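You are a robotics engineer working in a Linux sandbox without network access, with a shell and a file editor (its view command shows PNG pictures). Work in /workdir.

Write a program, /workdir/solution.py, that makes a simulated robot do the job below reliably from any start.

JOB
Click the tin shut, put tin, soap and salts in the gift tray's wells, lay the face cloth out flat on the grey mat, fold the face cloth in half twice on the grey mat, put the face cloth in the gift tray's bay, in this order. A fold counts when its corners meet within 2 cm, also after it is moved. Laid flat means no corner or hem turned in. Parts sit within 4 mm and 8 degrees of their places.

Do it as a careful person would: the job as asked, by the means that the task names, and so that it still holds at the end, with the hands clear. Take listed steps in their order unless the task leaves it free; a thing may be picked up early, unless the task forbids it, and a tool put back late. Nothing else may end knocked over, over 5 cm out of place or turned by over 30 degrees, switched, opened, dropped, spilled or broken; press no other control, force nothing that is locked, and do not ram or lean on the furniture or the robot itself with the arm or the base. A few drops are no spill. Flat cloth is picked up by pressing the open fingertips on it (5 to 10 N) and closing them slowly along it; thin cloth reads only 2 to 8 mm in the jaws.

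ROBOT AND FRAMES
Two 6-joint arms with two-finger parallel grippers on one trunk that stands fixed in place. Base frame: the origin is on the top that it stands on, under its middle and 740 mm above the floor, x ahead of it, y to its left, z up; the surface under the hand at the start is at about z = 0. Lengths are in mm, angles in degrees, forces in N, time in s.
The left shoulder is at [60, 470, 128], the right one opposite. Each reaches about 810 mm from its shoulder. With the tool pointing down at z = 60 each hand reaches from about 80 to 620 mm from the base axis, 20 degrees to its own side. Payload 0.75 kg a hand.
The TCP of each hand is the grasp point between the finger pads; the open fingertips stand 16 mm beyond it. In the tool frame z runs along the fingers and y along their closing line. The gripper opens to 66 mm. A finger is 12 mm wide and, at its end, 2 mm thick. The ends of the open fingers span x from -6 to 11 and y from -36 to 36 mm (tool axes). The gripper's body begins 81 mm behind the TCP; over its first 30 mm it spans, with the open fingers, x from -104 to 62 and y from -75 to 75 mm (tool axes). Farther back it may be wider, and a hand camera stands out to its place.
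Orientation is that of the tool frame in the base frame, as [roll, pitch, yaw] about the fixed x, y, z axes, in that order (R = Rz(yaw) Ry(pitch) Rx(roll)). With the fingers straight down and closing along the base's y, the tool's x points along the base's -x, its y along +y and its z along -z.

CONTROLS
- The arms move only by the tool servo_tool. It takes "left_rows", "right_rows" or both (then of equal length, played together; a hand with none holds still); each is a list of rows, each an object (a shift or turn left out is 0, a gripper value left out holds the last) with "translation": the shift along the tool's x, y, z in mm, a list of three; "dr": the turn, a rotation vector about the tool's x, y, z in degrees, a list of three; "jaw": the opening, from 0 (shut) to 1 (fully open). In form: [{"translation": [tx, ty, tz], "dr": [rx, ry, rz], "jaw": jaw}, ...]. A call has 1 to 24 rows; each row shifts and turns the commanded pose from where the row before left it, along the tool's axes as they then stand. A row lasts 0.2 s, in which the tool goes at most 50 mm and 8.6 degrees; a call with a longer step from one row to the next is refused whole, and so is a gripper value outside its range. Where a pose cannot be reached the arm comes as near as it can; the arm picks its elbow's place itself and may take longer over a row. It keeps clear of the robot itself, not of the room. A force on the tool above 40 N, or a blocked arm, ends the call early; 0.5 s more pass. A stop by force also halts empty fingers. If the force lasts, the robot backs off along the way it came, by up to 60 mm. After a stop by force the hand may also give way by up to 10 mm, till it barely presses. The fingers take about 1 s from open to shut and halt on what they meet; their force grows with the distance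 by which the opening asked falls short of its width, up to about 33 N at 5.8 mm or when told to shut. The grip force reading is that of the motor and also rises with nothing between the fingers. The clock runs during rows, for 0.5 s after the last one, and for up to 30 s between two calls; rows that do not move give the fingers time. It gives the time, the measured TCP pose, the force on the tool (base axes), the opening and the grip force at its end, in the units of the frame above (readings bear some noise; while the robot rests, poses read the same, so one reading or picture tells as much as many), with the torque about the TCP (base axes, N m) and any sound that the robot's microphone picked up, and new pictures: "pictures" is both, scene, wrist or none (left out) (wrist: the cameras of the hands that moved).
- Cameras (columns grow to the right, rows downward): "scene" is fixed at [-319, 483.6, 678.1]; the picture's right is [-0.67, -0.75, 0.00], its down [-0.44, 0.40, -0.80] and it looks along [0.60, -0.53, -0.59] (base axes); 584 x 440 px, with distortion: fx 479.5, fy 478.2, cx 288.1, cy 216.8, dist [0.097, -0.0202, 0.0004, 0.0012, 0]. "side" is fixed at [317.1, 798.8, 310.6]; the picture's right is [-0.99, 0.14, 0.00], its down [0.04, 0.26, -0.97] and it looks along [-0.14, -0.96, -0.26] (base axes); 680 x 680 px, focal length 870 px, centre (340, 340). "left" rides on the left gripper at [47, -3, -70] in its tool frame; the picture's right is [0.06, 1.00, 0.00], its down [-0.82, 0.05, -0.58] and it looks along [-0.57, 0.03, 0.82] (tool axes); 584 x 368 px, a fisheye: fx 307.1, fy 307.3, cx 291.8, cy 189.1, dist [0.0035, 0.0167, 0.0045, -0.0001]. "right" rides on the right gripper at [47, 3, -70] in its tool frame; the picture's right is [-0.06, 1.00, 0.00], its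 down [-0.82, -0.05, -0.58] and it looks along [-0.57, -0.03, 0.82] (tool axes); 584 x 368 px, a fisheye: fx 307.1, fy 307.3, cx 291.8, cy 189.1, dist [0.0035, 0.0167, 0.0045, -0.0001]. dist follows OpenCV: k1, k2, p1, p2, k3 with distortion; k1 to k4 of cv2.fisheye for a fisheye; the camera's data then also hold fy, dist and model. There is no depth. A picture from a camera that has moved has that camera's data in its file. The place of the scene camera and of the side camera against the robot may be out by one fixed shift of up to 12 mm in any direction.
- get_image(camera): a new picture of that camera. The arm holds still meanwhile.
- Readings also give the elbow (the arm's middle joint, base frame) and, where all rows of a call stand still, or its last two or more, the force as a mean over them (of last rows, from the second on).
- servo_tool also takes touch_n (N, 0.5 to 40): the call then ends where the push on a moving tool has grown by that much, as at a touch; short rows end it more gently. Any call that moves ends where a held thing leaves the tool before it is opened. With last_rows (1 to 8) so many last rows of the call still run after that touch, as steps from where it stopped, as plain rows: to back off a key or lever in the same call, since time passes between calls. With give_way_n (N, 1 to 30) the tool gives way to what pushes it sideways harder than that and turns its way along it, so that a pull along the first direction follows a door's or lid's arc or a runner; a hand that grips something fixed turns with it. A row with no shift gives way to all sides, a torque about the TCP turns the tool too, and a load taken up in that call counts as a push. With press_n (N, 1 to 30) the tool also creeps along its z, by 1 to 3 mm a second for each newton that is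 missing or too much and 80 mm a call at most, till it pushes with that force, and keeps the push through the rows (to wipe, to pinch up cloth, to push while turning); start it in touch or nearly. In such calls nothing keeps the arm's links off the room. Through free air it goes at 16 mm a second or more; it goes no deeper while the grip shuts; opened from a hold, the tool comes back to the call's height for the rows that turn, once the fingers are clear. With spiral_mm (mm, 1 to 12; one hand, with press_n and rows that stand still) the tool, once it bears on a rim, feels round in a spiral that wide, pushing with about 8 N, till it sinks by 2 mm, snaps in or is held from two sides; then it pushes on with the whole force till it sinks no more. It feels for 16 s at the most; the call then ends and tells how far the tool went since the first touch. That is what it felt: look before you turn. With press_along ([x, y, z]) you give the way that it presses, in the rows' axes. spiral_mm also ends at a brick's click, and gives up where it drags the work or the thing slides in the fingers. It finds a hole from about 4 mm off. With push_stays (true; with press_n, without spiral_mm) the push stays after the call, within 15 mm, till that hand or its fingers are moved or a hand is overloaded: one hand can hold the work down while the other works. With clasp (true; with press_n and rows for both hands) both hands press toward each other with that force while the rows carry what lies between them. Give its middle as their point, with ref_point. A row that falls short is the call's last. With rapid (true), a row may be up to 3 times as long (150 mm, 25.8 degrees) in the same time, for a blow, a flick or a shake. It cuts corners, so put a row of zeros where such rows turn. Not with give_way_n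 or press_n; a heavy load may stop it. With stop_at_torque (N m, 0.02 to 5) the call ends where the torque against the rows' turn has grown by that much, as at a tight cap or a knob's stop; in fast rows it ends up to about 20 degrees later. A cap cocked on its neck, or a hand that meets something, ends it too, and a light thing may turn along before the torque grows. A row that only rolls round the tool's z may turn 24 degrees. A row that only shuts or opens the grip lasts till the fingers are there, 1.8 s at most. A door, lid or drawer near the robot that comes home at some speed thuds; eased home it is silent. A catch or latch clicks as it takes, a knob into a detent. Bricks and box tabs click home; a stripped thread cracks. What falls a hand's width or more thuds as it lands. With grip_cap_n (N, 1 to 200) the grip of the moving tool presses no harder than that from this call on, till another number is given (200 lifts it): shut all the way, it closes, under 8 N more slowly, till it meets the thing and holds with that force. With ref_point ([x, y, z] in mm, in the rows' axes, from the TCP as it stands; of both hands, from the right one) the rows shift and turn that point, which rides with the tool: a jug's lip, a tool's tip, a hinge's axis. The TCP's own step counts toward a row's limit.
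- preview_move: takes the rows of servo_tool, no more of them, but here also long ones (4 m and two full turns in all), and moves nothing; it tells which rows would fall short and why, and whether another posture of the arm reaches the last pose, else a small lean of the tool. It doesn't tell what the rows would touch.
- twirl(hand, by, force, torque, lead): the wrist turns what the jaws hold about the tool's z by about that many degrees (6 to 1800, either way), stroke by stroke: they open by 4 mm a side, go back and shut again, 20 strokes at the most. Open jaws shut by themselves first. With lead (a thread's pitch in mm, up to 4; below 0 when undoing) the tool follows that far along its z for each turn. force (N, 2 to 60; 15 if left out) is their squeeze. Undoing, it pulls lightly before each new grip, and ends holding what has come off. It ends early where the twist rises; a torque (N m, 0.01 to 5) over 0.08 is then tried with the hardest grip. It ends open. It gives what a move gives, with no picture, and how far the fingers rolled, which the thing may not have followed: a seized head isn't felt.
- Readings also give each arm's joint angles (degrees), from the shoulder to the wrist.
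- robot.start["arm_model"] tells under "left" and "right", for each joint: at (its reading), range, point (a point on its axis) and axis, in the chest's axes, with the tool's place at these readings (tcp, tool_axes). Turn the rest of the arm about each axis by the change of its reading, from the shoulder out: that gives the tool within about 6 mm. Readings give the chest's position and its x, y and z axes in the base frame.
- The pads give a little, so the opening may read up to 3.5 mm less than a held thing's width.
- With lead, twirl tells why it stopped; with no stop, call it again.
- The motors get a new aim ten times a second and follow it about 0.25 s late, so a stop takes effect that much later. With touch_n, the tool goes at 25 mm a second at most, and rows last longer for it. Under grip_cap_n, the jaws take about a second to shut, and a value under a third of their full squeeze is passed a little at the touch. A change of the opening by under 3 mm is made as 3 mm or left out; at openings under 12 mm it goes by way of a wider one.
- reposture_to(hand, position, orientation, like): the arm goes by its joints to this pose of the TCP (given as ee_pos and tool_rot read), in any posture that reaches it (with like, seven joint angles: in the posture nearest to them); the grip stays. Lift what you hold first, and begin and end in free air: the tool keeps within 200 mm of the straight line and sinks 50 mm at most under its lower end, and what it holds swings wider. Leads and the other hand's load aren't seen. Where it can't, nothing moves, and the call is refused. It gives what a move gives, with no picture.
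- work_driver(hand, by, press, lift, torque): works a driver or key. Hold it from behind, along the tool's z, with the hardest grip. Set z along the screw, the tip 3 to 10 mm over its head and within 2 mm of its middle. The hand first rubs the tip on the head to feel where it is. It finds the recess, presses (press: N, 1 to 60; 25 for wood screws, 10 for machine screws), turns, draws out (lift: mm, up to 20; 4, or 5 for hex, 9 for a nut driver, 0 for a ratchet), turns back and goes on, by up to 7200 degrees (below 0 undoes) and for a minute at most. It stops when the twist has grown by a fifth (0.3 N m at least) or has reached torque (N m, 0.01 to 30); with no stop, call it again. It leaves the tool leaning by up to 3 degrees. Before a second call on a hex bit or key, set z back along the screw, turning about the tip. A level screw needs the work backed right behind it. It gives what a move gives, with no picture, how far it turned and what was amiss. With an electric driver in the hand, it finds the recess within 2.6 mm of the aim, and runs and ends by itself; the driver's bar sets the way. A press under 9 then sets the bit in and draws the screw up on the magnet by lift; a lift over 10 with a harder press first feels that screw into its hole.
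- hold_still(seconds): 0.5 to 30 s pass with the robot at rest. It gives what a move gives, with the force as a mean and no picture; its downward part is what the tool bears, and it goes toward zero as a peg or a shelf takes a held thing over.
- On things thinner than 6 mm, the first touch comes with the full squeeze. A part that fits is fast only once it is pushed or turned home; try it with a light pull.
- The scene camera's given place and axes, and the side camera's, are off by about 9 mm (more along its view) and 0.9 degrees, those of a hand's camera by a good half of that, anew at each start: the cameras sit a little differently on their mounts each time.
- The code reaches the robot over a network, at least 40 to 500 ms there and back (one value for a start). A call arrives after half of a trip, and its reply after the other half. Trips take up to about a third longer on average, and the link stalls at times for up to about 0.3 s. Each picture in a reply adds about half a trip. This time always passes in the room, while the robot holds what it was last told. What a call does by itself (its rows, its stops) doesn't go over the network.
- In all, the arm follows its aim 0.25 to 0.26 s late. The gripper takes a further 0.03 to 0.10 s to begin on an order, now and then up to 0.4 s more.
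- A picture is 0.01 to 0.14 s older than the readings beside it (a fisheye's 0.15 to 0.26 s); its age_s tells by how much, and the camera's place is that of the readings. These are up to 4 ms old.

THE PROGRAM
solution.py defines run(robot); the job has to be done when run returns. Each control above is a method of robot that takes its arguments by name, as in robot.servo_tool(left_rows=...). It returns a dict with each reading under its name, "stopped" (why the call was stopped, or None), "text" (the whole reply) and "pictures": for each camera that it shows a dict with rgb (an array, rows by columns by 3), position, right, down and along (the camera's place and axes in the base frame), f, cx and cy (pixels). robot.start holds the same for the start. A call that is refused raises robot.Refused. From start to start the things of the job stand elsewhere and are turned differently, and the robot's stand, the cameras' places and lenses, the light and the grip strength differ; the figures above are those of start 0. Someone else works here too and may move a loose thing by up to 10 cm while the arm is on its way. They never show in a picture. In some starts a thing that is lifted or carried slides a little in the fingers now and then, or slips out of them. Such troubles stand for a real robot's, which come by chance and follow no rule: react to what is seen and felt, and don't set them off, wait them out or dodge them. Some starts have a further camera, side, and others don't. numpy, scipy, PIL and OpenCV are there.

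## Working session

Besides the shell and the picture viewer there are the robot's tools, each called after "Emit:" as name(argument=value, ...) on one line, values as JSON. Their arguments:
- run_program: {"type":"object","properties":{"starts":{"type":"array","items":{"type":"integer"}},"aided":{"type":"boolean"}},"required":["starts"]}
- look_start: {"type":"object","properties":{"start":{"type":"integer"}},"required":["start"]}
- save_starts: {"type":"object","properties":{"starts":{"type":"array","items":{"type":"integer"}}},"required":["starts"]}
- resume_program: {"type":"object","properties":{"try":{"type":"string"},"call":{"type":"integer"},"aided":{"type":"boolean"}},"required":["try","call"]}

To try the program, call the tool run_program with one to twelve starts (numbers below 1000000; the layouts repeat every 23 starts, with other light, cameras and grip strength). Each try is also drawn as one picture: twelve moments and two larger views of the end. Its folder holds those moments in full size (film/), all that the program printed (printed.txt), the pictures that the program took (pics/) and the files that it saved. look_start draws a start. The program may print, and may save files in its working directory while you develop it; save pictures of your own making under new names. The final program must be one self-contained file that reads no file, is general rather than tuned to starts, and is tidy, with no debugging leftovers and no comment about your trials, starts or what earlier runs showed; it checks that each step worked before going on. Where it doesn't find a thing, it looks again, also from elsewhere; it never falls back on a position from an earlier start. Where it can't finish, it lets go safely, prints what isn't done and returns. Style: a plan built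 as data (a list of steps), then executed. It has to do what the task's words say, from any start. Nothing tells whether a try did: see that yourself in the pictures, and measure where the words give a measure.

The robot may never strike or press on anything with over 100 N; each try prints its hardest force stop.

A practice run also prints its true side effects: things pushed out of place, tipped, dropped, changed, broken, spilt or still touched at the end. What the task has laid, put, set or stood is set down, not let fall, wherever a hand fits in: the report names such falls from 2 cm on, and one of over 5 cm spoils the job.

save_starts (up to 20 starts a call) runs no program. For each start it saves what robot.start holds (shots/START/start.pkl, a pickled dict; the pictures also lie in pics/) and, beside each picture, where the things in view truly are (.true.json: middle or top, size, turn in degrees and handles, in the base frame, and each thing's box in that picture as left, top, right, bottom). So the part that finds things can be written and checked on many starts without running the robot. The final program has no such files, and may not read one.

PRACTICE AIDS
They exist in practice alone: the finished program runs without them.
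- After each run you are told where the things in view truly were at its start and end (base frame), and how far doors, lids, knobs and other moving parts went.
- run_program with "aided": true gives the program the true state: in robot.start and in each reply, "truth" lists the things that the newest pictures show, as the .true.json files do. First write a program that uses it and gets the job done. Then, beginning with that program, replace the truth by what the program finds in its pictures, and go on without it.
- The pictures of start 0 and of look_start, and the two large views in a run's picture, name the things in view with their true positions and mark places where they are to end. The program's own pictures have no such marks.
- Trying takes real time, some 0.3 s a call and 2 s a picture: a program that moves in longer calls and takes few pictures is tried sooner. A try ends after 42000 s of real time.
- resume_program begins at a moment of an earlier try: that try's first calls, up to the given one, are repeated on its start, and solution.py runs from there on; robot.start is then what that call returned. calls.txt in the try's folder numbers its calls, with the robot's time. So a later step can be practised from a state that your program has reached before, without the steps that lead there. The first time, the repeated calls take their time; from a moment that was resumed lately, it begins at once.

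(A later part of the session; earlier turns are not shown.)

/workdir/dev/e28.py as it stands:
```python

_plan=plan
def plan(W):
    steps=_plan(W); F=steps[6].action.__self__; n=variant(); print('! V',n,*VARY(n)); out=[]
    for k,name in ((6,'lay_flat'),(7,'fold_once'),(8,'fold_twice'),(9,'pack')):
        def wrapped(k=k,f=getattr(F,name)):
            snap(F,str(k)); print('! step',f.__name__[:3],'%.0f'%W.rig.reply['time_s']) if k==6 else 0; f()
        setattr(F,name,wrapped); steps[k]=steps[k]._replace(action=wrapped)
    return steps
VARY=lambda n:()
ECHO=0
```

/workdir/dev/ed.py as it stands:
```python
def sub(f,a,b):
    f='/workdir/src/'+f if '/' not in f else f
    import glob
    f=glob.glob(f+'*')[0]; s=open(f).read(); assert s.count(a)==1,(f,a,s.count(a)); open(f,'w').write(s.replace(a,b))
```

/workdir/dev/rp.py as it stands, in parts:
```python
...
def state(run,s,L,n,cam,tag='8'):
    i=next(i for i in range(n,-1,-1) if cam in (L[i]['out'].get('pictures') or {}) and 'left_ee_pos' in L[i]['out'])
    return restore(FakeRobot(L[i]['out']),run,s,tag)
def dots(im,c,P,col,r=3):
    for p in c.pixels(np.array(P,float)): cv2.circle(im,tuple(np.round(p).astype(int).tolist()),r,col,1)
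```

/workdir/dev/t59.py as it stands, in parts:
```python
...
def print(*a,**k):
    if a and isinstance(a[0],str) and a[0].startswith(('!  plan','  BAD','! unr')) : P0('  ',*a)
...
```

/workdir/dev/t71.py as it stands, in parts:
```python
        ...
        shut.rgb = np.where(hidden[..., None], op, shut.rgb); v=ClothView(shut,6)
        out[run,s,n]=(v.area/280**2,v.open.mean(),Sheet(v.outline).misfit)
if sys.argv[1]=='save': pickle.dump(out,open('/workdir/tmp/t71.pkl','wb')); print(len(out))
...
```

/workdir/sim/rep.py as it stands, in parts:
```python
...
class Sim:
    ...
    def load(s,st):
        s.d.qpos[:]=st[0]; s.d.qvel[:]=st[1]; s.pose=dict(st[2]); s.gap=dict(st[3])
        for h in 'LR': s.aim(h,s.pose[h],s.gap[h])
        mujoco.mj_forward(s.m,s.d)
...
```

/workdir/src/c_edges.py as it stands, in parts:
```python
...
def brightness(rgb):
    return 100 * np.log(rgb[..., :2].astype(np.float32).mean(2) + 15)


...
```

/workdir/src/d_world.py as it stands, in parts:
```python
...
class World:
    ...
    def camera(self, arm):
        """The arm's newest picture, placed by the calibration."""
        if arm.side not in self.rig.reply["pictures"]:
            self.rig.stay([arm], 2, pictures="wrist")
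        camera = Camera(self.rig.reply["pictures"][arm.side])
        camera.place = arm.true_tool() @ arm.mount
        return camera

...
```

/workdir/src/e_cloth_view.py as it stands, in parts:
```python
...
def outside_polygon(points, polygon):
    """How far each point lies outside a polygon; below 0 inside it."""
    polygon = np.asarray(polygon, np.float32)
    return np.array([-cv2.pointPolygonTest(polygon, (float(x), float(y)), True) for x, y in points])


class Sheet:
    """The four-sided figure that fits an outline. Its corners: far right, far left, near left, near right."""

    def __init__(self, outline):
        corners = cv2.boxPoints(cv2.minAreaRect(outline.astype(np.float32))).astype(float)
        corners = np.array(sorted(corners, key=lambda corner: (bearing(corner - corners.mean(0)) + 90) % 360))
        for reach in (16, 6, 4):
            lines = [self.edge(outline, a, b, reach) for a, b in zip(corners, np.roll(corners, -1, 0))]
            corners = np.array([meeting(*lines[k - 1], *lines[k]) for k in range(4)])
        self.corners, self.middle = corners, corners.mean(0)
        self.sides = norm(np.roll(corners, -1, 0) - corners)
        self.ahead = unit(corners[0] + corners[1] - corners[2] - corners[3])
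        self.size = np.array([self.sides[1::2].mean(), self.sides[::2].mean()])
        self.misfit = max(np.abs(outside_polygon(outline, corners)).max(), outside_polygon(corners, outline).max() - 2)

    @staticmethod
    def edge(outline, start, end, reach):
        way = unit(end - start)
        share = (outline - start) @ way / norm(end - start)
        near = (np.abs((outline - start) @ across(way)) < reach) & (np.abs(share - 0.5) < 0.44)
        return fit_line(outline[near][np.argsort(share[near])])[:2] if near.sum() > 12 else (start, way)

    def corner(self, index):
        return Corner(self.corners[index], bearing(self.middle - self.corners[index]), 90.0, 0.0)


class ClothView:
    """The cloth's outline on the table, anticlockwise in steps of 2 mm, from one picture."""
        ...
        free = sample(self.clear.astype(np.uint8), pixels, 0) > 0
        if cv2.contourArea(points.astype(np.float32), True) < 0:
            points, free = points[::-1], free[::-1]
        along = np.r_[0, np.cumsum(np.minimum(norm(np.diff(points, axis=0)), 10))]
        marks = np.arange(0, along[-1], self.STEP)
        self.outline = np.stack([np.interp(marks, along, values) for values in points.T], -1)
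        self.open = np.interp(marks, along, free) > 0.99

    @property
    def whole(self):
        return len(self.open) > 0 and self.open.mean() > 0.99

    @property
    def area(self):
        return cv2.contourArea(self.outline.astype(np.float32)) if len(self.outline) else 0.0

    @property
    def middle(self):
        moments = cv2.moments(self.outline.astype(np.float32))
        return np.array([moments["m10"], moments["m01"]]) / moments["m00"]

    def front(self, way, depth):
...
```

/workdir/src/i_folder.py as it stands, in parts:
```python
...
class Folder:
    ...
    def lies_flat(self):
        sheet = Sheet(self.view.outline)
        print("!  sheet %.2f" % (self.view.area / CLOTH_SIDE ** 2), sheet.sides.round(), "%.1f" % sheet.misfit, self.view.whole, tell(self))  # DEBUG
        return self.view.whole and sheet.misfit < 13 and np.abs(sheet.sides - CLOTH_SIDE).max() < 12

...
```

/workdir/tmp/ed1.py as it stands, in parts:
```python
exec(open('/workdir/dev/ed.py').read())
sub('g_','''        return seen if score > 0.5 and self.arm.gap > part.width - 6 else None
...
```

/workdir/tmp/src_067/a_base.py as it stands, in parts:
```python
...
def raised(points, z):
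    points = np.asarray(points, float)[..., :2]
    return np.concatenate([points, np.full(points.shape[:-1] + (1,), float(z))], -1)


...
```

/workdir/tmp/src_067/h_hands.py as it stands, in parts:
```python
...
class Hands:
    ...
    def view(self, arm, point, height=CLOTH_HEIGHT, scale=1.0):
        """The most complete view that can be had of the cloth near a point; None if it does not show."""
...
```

```bash
cd /workdir; python3 - <<'E'
exec(open('/workdir/dev/ed.py').read())
sub('e_','''    """The four-sided figure that fits an outline. Its corners: far right, far left, near left, near right."""

    def __init__(self, outline):
''','''    """The four-sided figure that fits an outline where it is `shown`. Its corners: far right, far left, near left,
    near right."""

    def __init__(self, outline, shown=slice(None)):
''')
sub('e_','''lines = [self.edge(outline, a, b, reach) for''','''lines = [self.edge(outline[shown], a, b, reach) for''')
sub('e_','''        self.misfit = max(np.abs(outside_polygon(outline, corners)).max(), outside_polygon(corners, outline).max() - 2)
''','''        self.misfit = max(np.abs(outside_polygon(outline[shown], corners)).max(initial=0),
                          outside_polygon(corners, outline).max() - 2)
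''')
sub('e_','''    @property
    def area(self):''','''    @property
    def sheet(self):
        return Sheet(self.outline, self.open)

    @property
    def area(self):''')
s=open('/workdir/src/i_folder.py').read()
s=s.replace('Sheet(self.view.outline)','self.view.sheet')
s=s.replace('return self.view.whole and sheet.misfit < 13','return self.view.open.mean() > 0.93 and sheet.misfit < 13')
open('/workdir/src/i_folder.py','w').write(s)
E
grep -n "view.sheet\|0.93" src/i_folder.py; cat dev/rp.py | head -40
sed -i 's/Sheet(v.outline).misfit/v.sheet.misfit/' dev/t71.py; : > tmp/count.txt; dev/build.sh dev/tell.py dev/w.py dev/snap.py src/z_plan.py dev/e28.py; time python3 dev/t71.py cmp | head -70
```

```text
53:        sheet = self.view.sheet
55:        return self.view.open.mean() > 0.93 and sheet.misfit < 13 and np.abs(sheet.sides - CLOTH_SIDE).max() < 12
58:        strip = self.view.sheet
63:        square = self.view.sheet
183:                sheet = self.view.sheet
207:        sheet = self.view.sheet
223:        strip = self.view.sheet
266:        hands, arm, square = self.hands, self.left, self.view.sheet
exec(open('/workdir/dev/lib.py').read()); exec(open('/workdir/dev/snap.py').read())
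import ast,re
def marks(d):
    n=0; M=[]; last=None
    for l in open(d+'/trace.txt'):
        if l.startswith('#'): n=int(l.split()[0][1:])
        if l.startswith('   true'):
            a,b=l[8:].split(' way '); w,o=b.split(' o '); last=(np.array(ast.literal_eval(a),float)+.5*np.sign(np.array(ast.literal_eval(a))),np.array(ast.literal_eval(w)),ast.literal_eval(o.strip()))
        if l.startswith('!'): M.append((l[1:].split()[0],n,l[1:].strip(),last))
    return M
def state(run,s,L,n,cam,tag='8'):
    i=next(i for i in range(n,-1,-1) if cam in (L[i]['out'].get('pictures') or {}) and 'left_ee_pos' in L[i]['out'])
    return restore(FakeRobot(L[i]['out']),run,s,tag)
def dots(im,c,P,col,r=3):
    for p in c.pixels(np.array(P,float)): cv2.circle(im,tuple(np.round(p).astype(int).tolist()),r,col,1)
(65, 164, 93) [0.78, 0.92, 45.91] [0.78, 0.91, 46.25]
(65, 164, 135) [0.52, 0.99, 14.29] [0.52, 0.96, 14.66]
(65, 165, 105) [0.89, 0.86, 49.93] [0.89, 0.86, 46.73]
(65, 178, 128) [0.91, 0.91, 42.21] [0.91, 0.91, 30.97]
(65, 180, 117) [0.7, 0.9, 51.06] [0.7, 0.89, 50.16]
(65, 180, 173) [0.51, 0.94, 24.28] [0.51, 0.93, 24.31]
(66, 163, 94) [0.57, 0.93, 60.17] [0.57, 0.93, 66.68]
(66, 185, 108) [1.0, 0.91, 3.76] [1.0, 0.89, 3.76]
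(66, 185, 114) [1.0, 0.87, 3.73] [1.0, 0.84, 3.73]
(66, 192, 107) [0.7, 0.99, 32.22] [0.7, 0.97, 30.25]
(66, 197, 92) [0.73, 0.9, 48.09] [0.73, 0.88, 35.32]
(66, 197, 119) [0.98, 1.0, 7.53] [0.98, 0.99, 7.51]
(66, 197, 143) [0.51, 0.97, 20.83] [0.51, 0.94, 21.4]
(67, 208, 98) [0.64, 1.0, 27.84] [0.64, 0.99, 29.13]
(67, 208, 142) [0.51, 0.98, 8.23] [0.51, 0.96, 8.34]
(67, 212, 110) [0.65, 0.95, 41.44] [0.65, 0.94, 36.45]
(67, 212, 204) [0.28, 1.0, 7.09] [0.28, 0.99, 7.09]
(67, 214, 135) [0.52, 0.94, 17.3] [0.52, 0.93, 8.19]
(68, 218, 97) [0.67, 0.93, 32.18] [0.67, 0.91, 35.24]
(68, 218, 111) [0.99, 0.96, 14.08] [0.99, 0.94, 13.99]
(68, 218, 139) [0.52, 0.97, 15.27] [0.52, 0.95, 15.27]
(68, 232, 99) [0.55, 0.99, 88.56] [0.55, 0.97, 88.56]
(68, 236, 109) [0.97, 0.91, 7.43] [0.97, 0.89, 7.43]
(68, 236, 169) [0.52, 0.94, 10.0] [0.52, 0.93, 9.44]
(68, 236, 172) [0.52, 0.93, 10.31] [0.52, 0.91, 10.38]
(68, 238, 150) [0.31, 1.0, 67.67] [0.49, 1.0, 3.3]
(68, 238, 156) [0.49, 1.0, 20.17] [0.5, 1.0, 4.67]
(68, 244, 108) [0.6, 0.97, 53.78] [0.6, 0.88, 51.24]
(68, 244, 123) [0.97, 1.0, 24.29] [0.97, 0.95, 24.45]
(68, 244, 133) [0.97, 1.0, 3.81] [0.97, 0.99, 3.81]
(68, 244, 141) [0.98, 1.0, 20.55] [0.98, 0.95, 20.55]
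(68, 244, 159) [0.98, 0.99, 18.71] [0.98, 0.95, 18.84]
(68, 244, 169) [0.97, 1.0, 6.04] [0.97, 0.98, 5.9]
(68, 244, 177) [0.99, 1.0, 19.61] [0.99, 0.94, 19.77]
(68, 244, 187) [0.98, 1.0, 6.34] [0.98, 0.99, 6.29]
(68, 244, 195) [0.99, 1.0, 19.39] [0.99, 0.95, 19.41]
(68, 244, 213) [0.97, 1.0, 23.01] [0.97, 0.93, 22.99]
(68, 244, 222) [0.98, 1.0, 7.01] [0.98, 0.98, 7.05]
(68, 244, 231) [0.99, 1.0, 16.9] [0.99, 0.96, 16.91]
(68, 244, 249) [0.97, 1.0, 20.4] [0.97, 0.97, 20.53]
(68, 244, 255) [0.99, 1.0, 16.13] [0.99, 0.97, 16.13]
(68, 244, 257) [0.62, 0.81, 119.66] [0.62, 0.64, 52.77]
(68, 244, 260) [0.99, 0.99, 4.21] [0.99, 0.98, 4.21]
(68, 244, 269) [1.0, 1.0, 4.83] [1.0, 0.98, 4.78]
(68, 244, 280) [0.99, 0.99, 5.69] [0.99, 0.97, 5.75]
(68, 244, 283) [1.0, 0.98, 10.76] [1.0, 0.95, 11.15]
(68, 244, 286) [0.98, 0.97, 20.05] [0.98, 0.93, 20.39]
(68, 244, 289) [1.0, 1.0, 3.56] [1.0, 0.98, 3.56]
(68, 244, 314) [0.51, 0.96, 39.17] [0.51, 0.89, 40.6]
(68, 248, 97) [0.7, 0.95, 33.14] [0.7, 0.94, 29.88]
real	0m24.073s
user	0m20.505s
sys	0m2.963s
```

```bash
cd /workdir; cat dev/t69.py; cat > dev/t72.py <<'E'
exec(open('/workdir/dev/rp.py').read())
ims=[]
for spec in sys.argv[1:]:
    run,s,n=map(int,spec.split(':')); d='/workdir/runs/%03d_start%d'%(run,s); L=load(d)
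    cam='left' if 'left' in L[n]['out']['pictures'] else 'right'
    F=state(run,s,L,n,cam,'6'); shut=F.world.camera(getattr(F,cam)); op=np.asarray(L[n-1]['out']['pictures'][cam]['rgb'])
    darker = cv2.GaussianBlur(brightness(op) - brightness(shut.rgb), (0, 0), 1.5) > 30
    hidden = ndimage.binary_dilation(ndimage.binary_opening(darker, iterations=2), iterations=4)
    shut.rgb = np.where(hidden[..., None], op, shut.rgb); v=ClothView(shut,3); S=v.sheet
    im=np.ascontiguousarray(shut.rgb[...,::-1]).astype(np.uint8)
    dots(im,shut,raised(v.outline[v.open],3)[::2],(0,255,0),1); 
    if (~v.open).any(): dots(im,shut,raised(v.outline[~v.open],3),(0,0,255),1)
    dots(im,shut,raised(S.corners,3),(255,0,0),4)
    print(spec,np.abs(outside_polygon(v.outline[v.open],S.corners)).max(),outside_polygon(S.corners,v.outline).round(1),v.open.mean())
    ims.append(im)
while len(ims)%2: ims.append(ims[0]*0)
cv2.imwrite('/workdir/tmp/m1.png',np.vstack([np.hstack(ims[i:i+2]) for i in range(0,len(ims),2)]))
E
python3 dev/t72.py 68:244:123 68:244:141 68:244:133 68:244:314
```

```text
exec(open('/workdir/dev/rp.py').read())
ims=[];labs=[]
for spec in sys.argv[1:]:
    run,s,tag,k=spec.split(':'); d='/workdir/runs/%03d_start%s'%(int(run),s); L=load(d); M=marks(d)
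    n=[m[1] for m in M if m[0]==tag][int(k)]
    cam='left' if tag=='bay' else 'right'
    I=[i for i in range(n,-1,-1) if cam in (L[i]['out'].get('pictures') or {}) and 'left_ee_pos' in L[i]['out']][:2]
    F=state(int(run),int(s),L,n,cam,'6'); arm=getattr(F,cam); shut=F.world.camera(arm); op=np.asarray(L[I[1]]['out']['pictures'][cam]['rgb'])
    darker = cv2.GaussianBlur(brightness(op) - brightness(shut.rgb), (0, 0), 1.5) > 30
    hidden = ndimage.binary_dilation(ndimage.binary_opening(darker, iterations=2), iterations=4)
    shut.rgb = np.where(hidden[..., None], op, shut.rgb); v=ClothView(shut,9 if tag=='strip' else 3); sh=Sheet(v.outline); print(spec,sh.misfit,v.area/280**2,v.open.mean())
    im=bgr(shut.rgb).copy(); P=shut.pixels(raised(v.outline,9 if tag=='strip' else 3))
    for p,o in zip(P,v.open): cv2.circle(im,tuple(np.round(p).astype(int).tolist()),0,(255,0,0) if o else (0,255,0),1)
    ims+=[im[:300,110:480],cv2.applyColorMap(np.clip(pinkness(shut.rgb)*400+60,0,255).astype(np.uint8),cv2.COLORMAP_JET)[:300,110:480]]; labs+=[spec,'']
    print(shut.rgb[60:160:20,200:330:25].tolist()) if tag=='strip' else 0
montage(ims,'/workdir/tmp/m1.png',2,1.5,labs)
68:244:123 24.325354476167846 [ 5.6  3.9 -1.3  8.5] 0.9524647887323944
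68:244:141 20.834052156364525 [5.4 1.9 2.5 4.8] 0.9454225352112676
68:244:133 4.223087107833327 [5.9 3.6 2.3 4.7] 0.9855595667870036
68:244:314 41.30286527568938 [ 5.3  2.4 11.   9.3] 0.8920704845814978
```

View /workdir/tmp/m1.png

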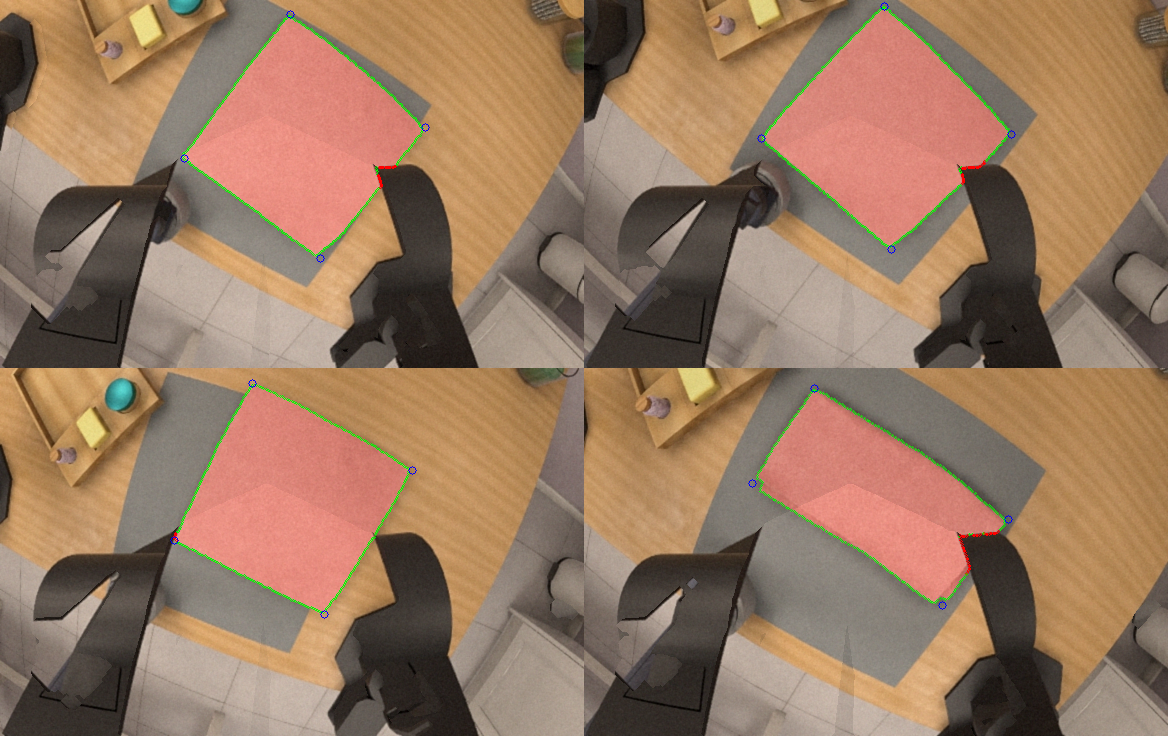

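```bash
cd /workdir; cat > dev/t73.py <<'E'
exec(open('/workdir/dev/rp.py').read())
ims=[]
for spec in sys.argv[1:]:
    run,s,n=map(int,spec.split(':')); d='/workdir/runs/%03d_start%d'%(run,s); L=load(d)
    cam='left' if 'left' in L[n]['out']['pictures'] else 'right'
    for i in (n-1,n):
        o=L[i]['out']; print(spec,i,o[cam+'_finger_gap'],o['stopped'],o['time_s'],o['pictures'][cam].get('age_s'))
        ims.append(np.asarray(o['pictures'][cam]['rgb'])[...,::-1])
cv2.imwrite('/workdir/tmp/m1.png',np.vstack([np.hstack(ims[i:i+2]) for i in range(0,len(ims),2)]))
E
python3 dev/t73.py 68:244:123 68:238:150; grep -n "def clear_mask" -A22 src/*.py
```

```text
68:244:123 122 65.9 None 309.0 0.185
68:244:123 123 0.0 None 311.7 0.182
68:238:150 149 66.0 None 342.4 0.229
68:238:150 150 0.0 None 345.0 0.24
src/c_edges.py:37:def clear_mask(rgb, margin=4, surely=False):
src/c_edges.py-38-    """Where a picture shows the scene, clear of the picture's border and of the robot's dark parts."""
src/c_edges.py-39-    smooth = cv2.GaussianBlur(rgb, (0, 0), 1.2).astype(np.float32)
src/c_edges.py-40-    top = smooth.max(2)
src/c_edges.py-41-    dark = (top < 0.4 * np.percentile(top, 90)) & (smooth[..., 0] - smooth[..., 2] < 6 + 0.3 * top)
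src/c_edges.py-42-    robot = cv2.morphologyEx((dark > surely).astype(np.uint8), cv2.MORPH_OPEN, np.ones((7, 7), np.uint8))
src/c_edges.py-43-    return ndimage.binary_erosion(np.pad(robot == 0, 1), np.ones((3, 3)), margin)[1:-1, 1:-1]
src/c_edges.py-44-
src/c_edges.py-45-
src/c_edges.py-46-def pinkness(rgb):
src/c_edges.py-47-    """About 0.4 on the face cloth, 0 on grey and below 0 on wood; made up for where red is overexposed."""
src/c_edges.py-48-    red, green, blue = np.moveaxis(np.log(cv2.GaussianBlur(rgb.astype(np.float32), (0, 0), 0.8) + 8), -1, 0)
src/c_edges.py-49-    overexposed = np.clip((np.exp(red) - 246) / 12, 0, 1)
src/c_edges.py-50-    return np.minimum(red - 2 * green + blue, 1.5 * (red - blue)) * (1 + 2 * overexposed)
src/c_edges.py-51-
src/c_edges.py-52-
src/c_edges.py-53-def cloth_mask(rgb):
src/c_edges.py-54-    """The face cloth's pixels."""
src/c_edges.py-55-    pink = (pinkness(rgb) > 0.18) & (rgb[..., 0] > 0.3 * np.percentile(rgb[..., 0], 90))
src/c_edges.py-56-    return ndimage.binary_opening(pink, np.ones((2, 2)))
src/c_edges.py-57-
src/c_edges.py-58-
src/c_edges.py-59-def hull_mask(pixels, shape):
```

View /workdir/tmp/m1.png

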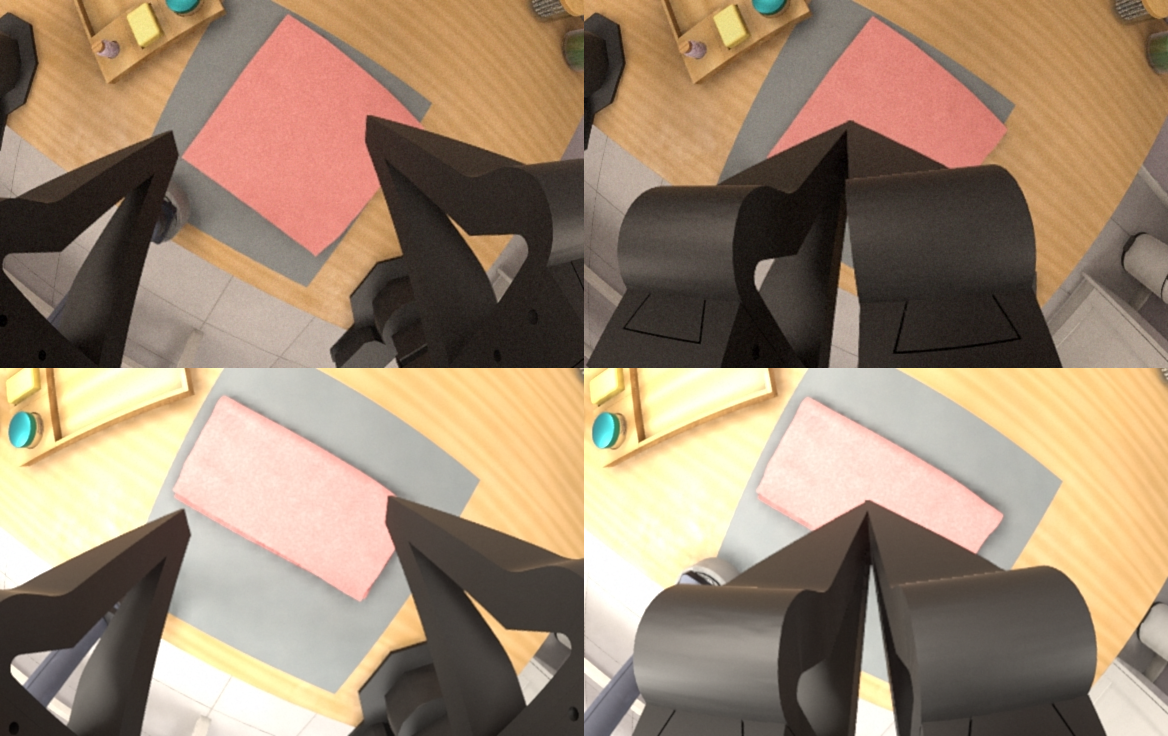

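```bash
cd /workdir; python3 - <<'E'
exec(open('/workdir/dev/ed.py').read())
sub('e_','''        return Sheet(self.outline, self.open)
''','''        return Sheet(self.outline, ndimage.minimum_filter1d(self.open, 11, mode="wrap"))
''')
E
dev/build.sh dev/tell.py dev/w.py dev/snap.py src/z_plan.py dev/e28.py; python3 dev/t71.py cmp | awk '{print}' | head -70 | tail -48
```

```text
(65, 180, 173) [0.51, 0.94, 24.28] [0.51, 0.93, 7.06]
(66, 163, 94) [0.57, 0.93, 60.17] [0.57, 0.93, 66.68]
(66, 185, 108) [1.0, 0.91, 3.76] [1.0, 0.89, 3.76]
(66, 185, 114) [1.0, 0.87, 3.73] [1.0, 0.84, 3.73]
(66, 192, 107) [0.7, 0.99, 32.22] [0.7, 0.97, 30.15]
(66, 197, 92) [0.73, 0.9, 48.09] [0.73, 0.88, 36.63]
(66, 197, 119) [0.98, 1.0, 7.53] [0.98, 0.99, 3.1]
(66, 197, 143) [0.51, 0.97, 20.83] [0.51, 0.94, 4.41]
(67, 208, 98) [0.64, 1.0, 27.84] [0.64, 0.99, 29.13]
(67, 208, 142) [0.51, 0.98, 8.23] [0.51, 0.96, 8.31]
(67, 210, 93) [0.77, 0.94, 26.26] [0.77, 0.94, 47.85]
(67, 210, 107) [0.98, 0.94, 11.62] [0.98, 0.93, 5.98]
(67, 212, 110) [0.65, 0.95, 41.44] [0.65, 0.94, 32.15]
(67, 212, 204) [0.28, 1.0, 7.09] [0.28, 0.99, 7.08]
(67, 214, 135) [0.52, 0.94, 17.3] [0.52, 0.93, 8.19]
(68, 218, 97) [0.67, 0.93, 32.18] [0.67, 0.91, 34.77]
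(68, 218, 111) [0.99, 0.96, 14.08] [0.99, 0.94, 4.49]
(68, 218, 139) [0.52, 0.97, 15.27] [0.52, 0.95, 4.41]
(68, 232, 99) [0.55, 0.99, 88.56] [0.55, 0.97, 87.69]
(68, 235, 107) [0.9, 0.95, 39.1] [0.9, 0.95, 36.26]
(68, 236, 109) [0.97, 0.91, 7.43] [0.97, 0.89, 7.43]
(68, 236, 169) [0.52, 0.94, 10.0] [0.52, 0.93, 10.24]
(68, 236, 172) [0.52, 0.93, 10.31] [0.52, 0.91, 10.86]
(68, 238, 150) [0.31, 1.0, 67.67] [0.49, 1.0, 3.3]
(68, 238, 156) [0.49, 1.0, 20.17] [0.5, 1.0, 4.67]
(68, 244, 108) [0.6, 0.97, 53.78] [0.6, 0.88, 36.29]
(68, 244, 123) [0.97, 1.0, 24.29] [0.97, 0.95, 6.77]
(68, 244, 133) [0.97, 1.0, 3.81] [0.97, 0.99, 3.81]
(68, 244, 141) [0.98, 1.0, 20.55] [0.98, 0.95, 3.84]
(68, 244, 159) [0.98, 0.99, 18.71] [0.98, 0.95, 3.46]
(68, 244, 169) [0.97, 1.0, 6.04] [0.97, 0.98, 5.24]
(68, 244, 177) [0.99, 1.0, 19.61] [0.99, 0.94, 3.35]
(68, 244, 187) [0.98, 1.0, 6.34] [0.98, 0.99, 4.08]
(68, 244, 195) [0.99, 1.0, 19.39] [0.99, 0.95, 3.63]
(68, 244, 213) [0.97, 1.0, 23.01] [0.97, 0.93, 3.81]
(68, 244, 222) [0.98, 1.0, 7.01] [0.98, 0.98, 3.3]
(68, 244, 231) [0.99, 1.0, 16.9] [0.99, 0.96, 4.24]
(68, 244, 249) [0.97, 1.0, 20.4] [0.97, 0.97, 16.37]
(68, 244, 255) [0.99, 1.0, 16.13] [0.99, 0.97, 4.14]
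(68, 244, 257) [0.62, 0.81, 119.66] [0.62, 0.64, 47.16]
(68, 244, 260) [0.99, 0.99, 4.21] [0.99, 0.98, 4.21]
(68, 244, 269) [1.0, 1.0, 4.83] [1.0, 0.98, 3.81]
(68, 244, 280) [0.99, 0.99, 5.69] [0.99, 0.97, 4.88]
(68, 244, 283) [1.0, 0.98, 10.76] [1.0, 0.95, 5.02]
(68, 244, 286) [0.98, 0.97, 20.05] [0.98, 0.93, 3.42]
(68, 244, 289) [1.0, 1.0, 3.56] [1.0, 0.98, 3.56]
(68, 244, 314) [0.51, 0.96, 39.17] [0.51, 0.89, 9.4]
(68, 248, 97) [0.7, 0.95, 33.14] [0.7, 0.94, 29.47]
```

```bash
cd /workdir; python3 dev/t49.py 65 66 67 68; diff tmp/src_064/h_hands.py src/h_hands.py | head -60; grep -n "SKEW" tmp/src_0*/i_folder.py | grep "= "
```

```text
start | mat al | mat ac | took gap z | hang z | laid gap z | d_al | d_ac
161 ['-90.'] 14>19| -8   6   4  -0|  3   1   2  -7| 9.2 44  43  29  15| 29  20  10   0| 8.6 59  59  42  30|  6   2  -0  -8| -7  -6   1  12
164 ['-89.'] 14>13| -9   5   5  -0|  2   1   3  -7| 9.6 47  44  32  15| 31  23  13   0| 8.6 61  59  47  30|  2   1   0  -4| -2  -2  -1   5
165 ['-90.'] 19>18| -8   1   7   0| -2   0   8  -6|12.8 50  43  31  15| 37  25  11   0|11.2 63  57  41  27|  2   2  -1  -3| -0  -2   2   2
166 ['-88.'] 33>28|-15   8   7   0| 14   8  -8 -15|10.4 25  35  40  19| 10  17  20   0| 8.6 38  48  53  27|  4   0   0  -4| -3  -4  -3  11
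167 ['-87.'] 21>22| -6  -3  11  -1| 11  -5   4  -9|11.5 34  44  33  18| 15  26   8   0|10.5 47  58  46  31|  1  -1   1  -2|  2  -4  -1   2
169 ['-92.'] 26>22|-15   9   4   1| 12   2  -4  -8| 9.4 34  41  34  19| 18  18  12   0| 8.5 48  55  48  33|  4  -0  -1  -2| -6  -6  -2  14
171 ['-93.'] 16>15|-10   6   5  -1|  2   1   5  -7| 9.9 49  44  31  16| 31  21   9   0| 8.7 65  59  46  32|  3   1   1  -5| -5  -4  -6  14
174 ['-91.'] 20>16| -4   3   5  -5| 10  -2   3 -10| 9.4 36  41  27  19| 14  16   4   0| 8.4 49  54  41  32|  3  -0  -0  -2| -2  -6  -2  10
175 ['-95.'] 17>14| -4   7   3  -5|  6   4  -2  -8|11.6 40  40  37  11| 27  22  19   0| 9.9 53  53  47  23| -1   0   0   0| -6  -2   2   4
178 ['-92.'] 14>21| -7   5   4  -1|  2   0   6  -8|10.1 47  44  32  15| 31  23  12   0| 8.8 62  59  43  27|  6   3   1 -10| -6  -6   2  10
180 ['-92.'] 16>13| -7   4   5  -3|  8   0   0  -8|11.9 35  39  31  16| 19  17  11   0| 9.3 48  51  42  25|  3   2  -0  -4| -4  -2  -0   6
163 ['-93.'] 37>33|-15   8   6   2| 18   7 -11 -15|14.2 23  34  27  10| 15  21  12   0|12.0 37  48  42  24|  5   0   1  -7| -1  -0  -0   1
185 ['-91.'] 23>21| -0  10  -2  -8|  8   4  -4 -10| 9.5 35  33  32  19| 11   5   8   0| 8.4 47  44  46  33|  0  -0   0  -2| -2   0  -4   6
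189 ['-91.'] 18>22| -3   9  -1  -5|  6   3  -1  -8| 9.4 38  41  35  22| 15  13  11   0| 8.4 53  54  50  36|  2   3   0  -5| -5  -2  -4  11
190 ['-88.'] 26>13| -3   5   4  -5|  9   9  -2 -15|11.8 35  33  30  17| 14   8   6   0| 9.7 48  46  42  30|  3   0  -1  -3| -1 -10  -2  12
191 ['-90.'] 34>22|-18   7   8   2| 10  12  -3 -18|10.2 37  29  31  22| 14   3   3   0| 8.6 49  41  42  28|  9  -0   2 -10|-10  -6   6   9
192 ['-91.'] 23>26| -4   7   2  -4|  2  10  -1 -10|11.2 43  33  32  18| 24  12  11   0| 9.1 55  44  42  19|  5   4   1 -10| -1  -7  -1   8
194 ['-93.'] 13>16| -4   5   3  -4|  4   2   1  -8|12.0 43  43  38   8| 32  29  24   0|11.2 59  59  54  21|  1   1   1  -2| -0   1   2  -1
195 ['-91.'] 18>17|-10   6   3   2|  3   6   2 -11|13.7 37  36  34  16| 20  13  11   0|11.2 54  52  47  32|  3   0   1  -5|  0  -2   1   0
197 ['-91.'] 19>24| -7   8   2  -2|  6   4   2 -12| 8.8 34  33  28  17| 15   8   6   0| 8.1 47  45  41  29|  7   3  -2  -9|  6  -2  -8   6
200 ['-91.'] 20>17|-11   8   3  -1|  7   6  -2 -10|10.4 38  36  33  18| 20  15  12   0| 8.3 51  51  47  32|  1  -1   1  -0| -8  -8  -2  17
202 ['-95.'] 17>18| -1   7   1  -7|  8  -1   0  -8|13.0 38  41  31  17| 19  19  11   0|11.0 53  55  46  32|  3   1   0  -3| -4   1  -0   4
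207 ['-90.'] 16>15| -7   6   4  -3|  7   2  -0  -8|12.8 35  37  33   9| 22  20  17   0|10.3 50  52  47  24|  1   1   0  -2|  0  -2  -2   3
208 ['-88.'] 16>25| -6   4   6  -4|  2  -3   7  -6|10.1 48  44  32  16| 29  20  10   0| 8.6 60  57  41  28|  9   2  -1 -10|  5  -2   0  -4
209 ['-93.'] 23>19|-14   7   6   2| 10  -0  -2  -7|11.7 37  28  26  10| 27  15  13   0| 9.2 51  43  40  22|  5   1   2  -8| -6  -4  -2  11
210 ['-92.'] 18>24| -9   9  -1   0|  0   1   1  -3| 9.6 50  30  15  13| 34  10   0   0| 8.7 62  40  26  24|  6   2   1  -7| -8  -4  -3  15
211 ['-92.'] 17>24| -6   9   0  -3| -6   2  10  -6|10.7 51  38  22  17| 30  14   2   0| 8.1 65  53  35  30|  3   1   0  -4| -7  -8  -2  17
212 ['-88.'] 19>16|-12   6   5   0|  3  -2   1  -2|10.6 49  46  31  19| 32  27   8   0| 7.8 59  57  38  24|  4   2  -1  -3| -7  -3   4   6
213 ['-98.'] 15>24| -5   7   4  -6|  4   2  -1  -6|12.3 46  47  18   3| 35  28   4   0|11.3 59  58  28  15|  6   2  -3  -6|  8  -1  -4  -2
214 ['-91.'] 16>16| -8   4   6  -1|  1  -1   7  -7|11.5 47  47  35   8| 37  31  18   0|10.8 60  59  46  20|  2   0   0  -3|  0  -3   0   2
216 ['-90.'] 18>19| -7   1   5   0| -3  -3  10  -4|12.5 49  19  27  12| 33   2   8   0|10.9 61  28  37  22|  6   1  -0  -5|  5  -1  -1  -4
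217 ['-90.'] 14>14| -8   2   6  -1|  0  -2   4  -2|15.9 50  44  29  15| 33  21   6   0|14.4 65  57  39  30|  3   4  -0  -6| -0  -0   2  -0
219 ['-99.'] 18>20| -5   7   4  -6|  2   4   2  -9|11.2 43  35  27  18| 22  12   4   0| 9.5 55  46  37  30|  4   2  -2  -5| -3  -5  -1  10
218 ['-94.'] 17>18| -7   3   4  -1| -2  -1  10  -6|11.2 51  30  28  13| 37  13  10   0| 8.8 66  45  43  29|  3   3   2  -7| -4  -6  -3  12
230 ['-91.'] 13>17| -7   3   4   1|  1  -3   7  -4|12.1 48  24  17   7| 40  14   7   0|10.8 64  41  33  22|  0   1   4  -5| -1   0   1  -1
231 ['-90.'] 16>14| -7   3   7  -4|  6  -0  -0  -6|12.9 43  47  15  14| 33  30   0   5|11.7 61  62  30  30|  1   1  -0  -2| -2  -2  -0   4
232 ['-93.'] 17>27| -9   7   5  -3|  8   2  -1  -8|12.6 35  37  34  10| 24  23  19   0| 9.9 49  51  48  25|  5  -1  -1  -4|  8  -2  -3  -3
233 ['-92.'] 15>20| -7   5   5  -3|  2  -2   7  -6|14.6 50  26  15  13| 34   8   0   0| 8.5 65  41  32  27|  3   1   0  -5| -6  -5  -3  13
234 ['-93.'] 20>19| -3   7   1  -5| -1  -1  11  -8|16.5 50  27  24  15| 27   4   4   0|11.3 64  41  39  30|  2   1   1  -4| -6  -3   1   7
235 ['-88.'] 17>14|-10   3   7  -1|  4   2   0  -6|12.1 43  44  19  13| 29  28   2   0|11.0 56  58  31  27|  5   2  -1  -5|  3  -1  -2   0
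236 ['-82.'] 20>21| -8  -0   8   0| 10  -9   5  -7|11.9 32  46  31   5| 24  35  20   0|10.3 48  62  48  20|  0   0   2  -2| -0  -1   1   1
238 ['-92.'] 20>19| -2  12  -4  -6| -0   2   3  -4|10.5 49  39  33  21| 23  11   8   0| 9.9 62  53  46  34|  0  -0   0  -0|  0   0  -3   3
243 ['-89.'] 18>21|-10   8   6  -2|  3   3   3  -8| 9.8 46  38  21   9| 35  23   8   0| 8.4 62  55  38  23|  8   2  -2  -8| -8  -4   0  11
244 ['-89.'] 21>25|-12   8   8  -3|  8   1   1 -11|12.7 34  36  29  13| 18  17  12   0| 8.6 49  51  43  28|  9   0  -1 -10|  7  -5  -4   3
248 ['-90.'] 16>19| -5   4   5  -5|  8  -4   4  -8|11.6 42  53  40  19| 21  29  15   0|10.4 55  66  52  31|  4  -0   1  -4|  2  -4  -0   2
10c10
<     CURL, EDGE, SKIM = {1: 19.5, 2: -3.0}, {1: 3.0, 2: 15.0}, 3.0
---
>     FLAP, EDGE, SKIM = {1: (1.0, 19.5), 2: (0.4, 26.5)}, {1: 3.0, 2: 15.0}, 3.0
36,37c36,37
<         """Where to let go. The flap in the jaws is what the taut cloth lacks of its length, and it uncurls."""
<         flap = self.length - (self.lying - self.taut[:2]) @ self.way + self.CURL[self.layers]
---
>         """Where to let go. The flap in the jaws grows with what the taut cloth lacks of its length."""
>         flap = np.polyval(self.FLAP[self.layers], self.length - (self.lying - self.taut[:2]) @ self.way)
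44,46c44,48
<         """Poses along the way over, on which the fingers come to lean so that the flap falls forward."""
<         end = self.end()
<         return [swung(shifted(self.taut + (end - self.taut) * (1 - math.cos(angle)) / 2, up=self.RISE * math.sin(angle)),
---
>         """Poses along the way over. At the top the fingers keep out of the camera's line to the lying corner;
>         then they come to lean so that the flap falls forward."""
>         end, aside = self.end(), -self.along * (4 + self.end_tilt / 2) * (self.layers > 1)
>         return [swung(self.taut + (end - self.taut) * (1 - math.cos(angle)) / 2
>                       + np.r_[0, 0, self.RISE, 0, aside] * math.sin(angle),
223a226,235
>     def aim(self, hems):
>         """From the top of the arc, see where the lying corners are; a cloth that has swung round lands askew."""
>         seen = [self.sight_corner(hem, hem.lying, (hem.lying_along * 90, -hem.way * 70)) for hem in hems]
>         if all(corner is not None for corner in seen):
>             swing = (seen[0] - hems[0].lying - seen[-1] + hems[-1].lying) @ hems[0].way
>             for hem in hems:
>                 hem.bias = hem.bias - hems[0].along * 0.36 * np.clip(swing, -14, 14)
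>         for hem, corner in zip(hems, seen):
>             hem.lying = hem.lying if corner is None else corner
> 
239a252
>         slid = np.mean([(hem.arm.pose() - hem.grip())[:2] @ hem.along for hem in hems])
241c254
<             hem.inset = (hem.arm.pose()[:2] - hem.corner) @ hem.along
---
>             hem.inset += slid
248,250c261
<         for hem in hems:
<             seen = self.sight_corner(hem, hem.lying, (hem.lying_along * 90, -hem.way * 70))
<             hem.lying = hem.lying if seen is None else seen
---
>         self.aim(hems)
tmp/src_035/i_folder.py:8:    SKEW, FOLDED_X = 8.0, 150.0
tmp/src_035/i_folder.py:155:        way, twist = across(side), -math.degrees(2 * self.SKEW / CLOTH_SIDE) * self.TWIST
tmp/src_035/i_folder.py:156:        hems = [Hem(self.left, (far_left, far_right), (near_left, near_right), 25, 1, (side - way * self.TWIST) * self.SKEW, twist),
tmp/src_049/i_folder.py:8:    SKEW, FOLDED_X = 8.0, 150.0
tmp/src_049/i_folder.py:155:        way, twist = across(side), -math.degrees(2 * self.SKEW / CLOTH_SIDE) * self.TWIST
tmp/src_049/i_folder.py:156:        hems = [Hem(self.left, (far_left, far_right), (near_left, near_right), 25, 1, (side - way * self.TWIST) * self.SKEW, twist),
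tmp/src_050/i_folder.py:8:    SKEW, FOLDED_X = 8.0, 150.0
tmp/src_050/i_folder.py:155:        way, twist = across(side), -math.degrees(2 * self.SKEW / CLOTH_SIDE)
tmp/src_050/i_folder.py:156:        hems = [Hem(self.left, (far_left, far_right), (near_left, near_right), 25, 1, (side - way) * self.SKEW, twist),
tmp/src_064/i_folder.py:8:    SKEW, OVER_RIGHT, OVER_LEFT, FOLDED_X = 10.0, 4.0, -7.0, 150.0
tmp/src_067/i_folder.py:8:    SKEW, OVER_RIGHT, OVER_LEFT, ASIDE, FOLDED_X = 8.7, 6.5, -4.5, -2.0, 150.0
```

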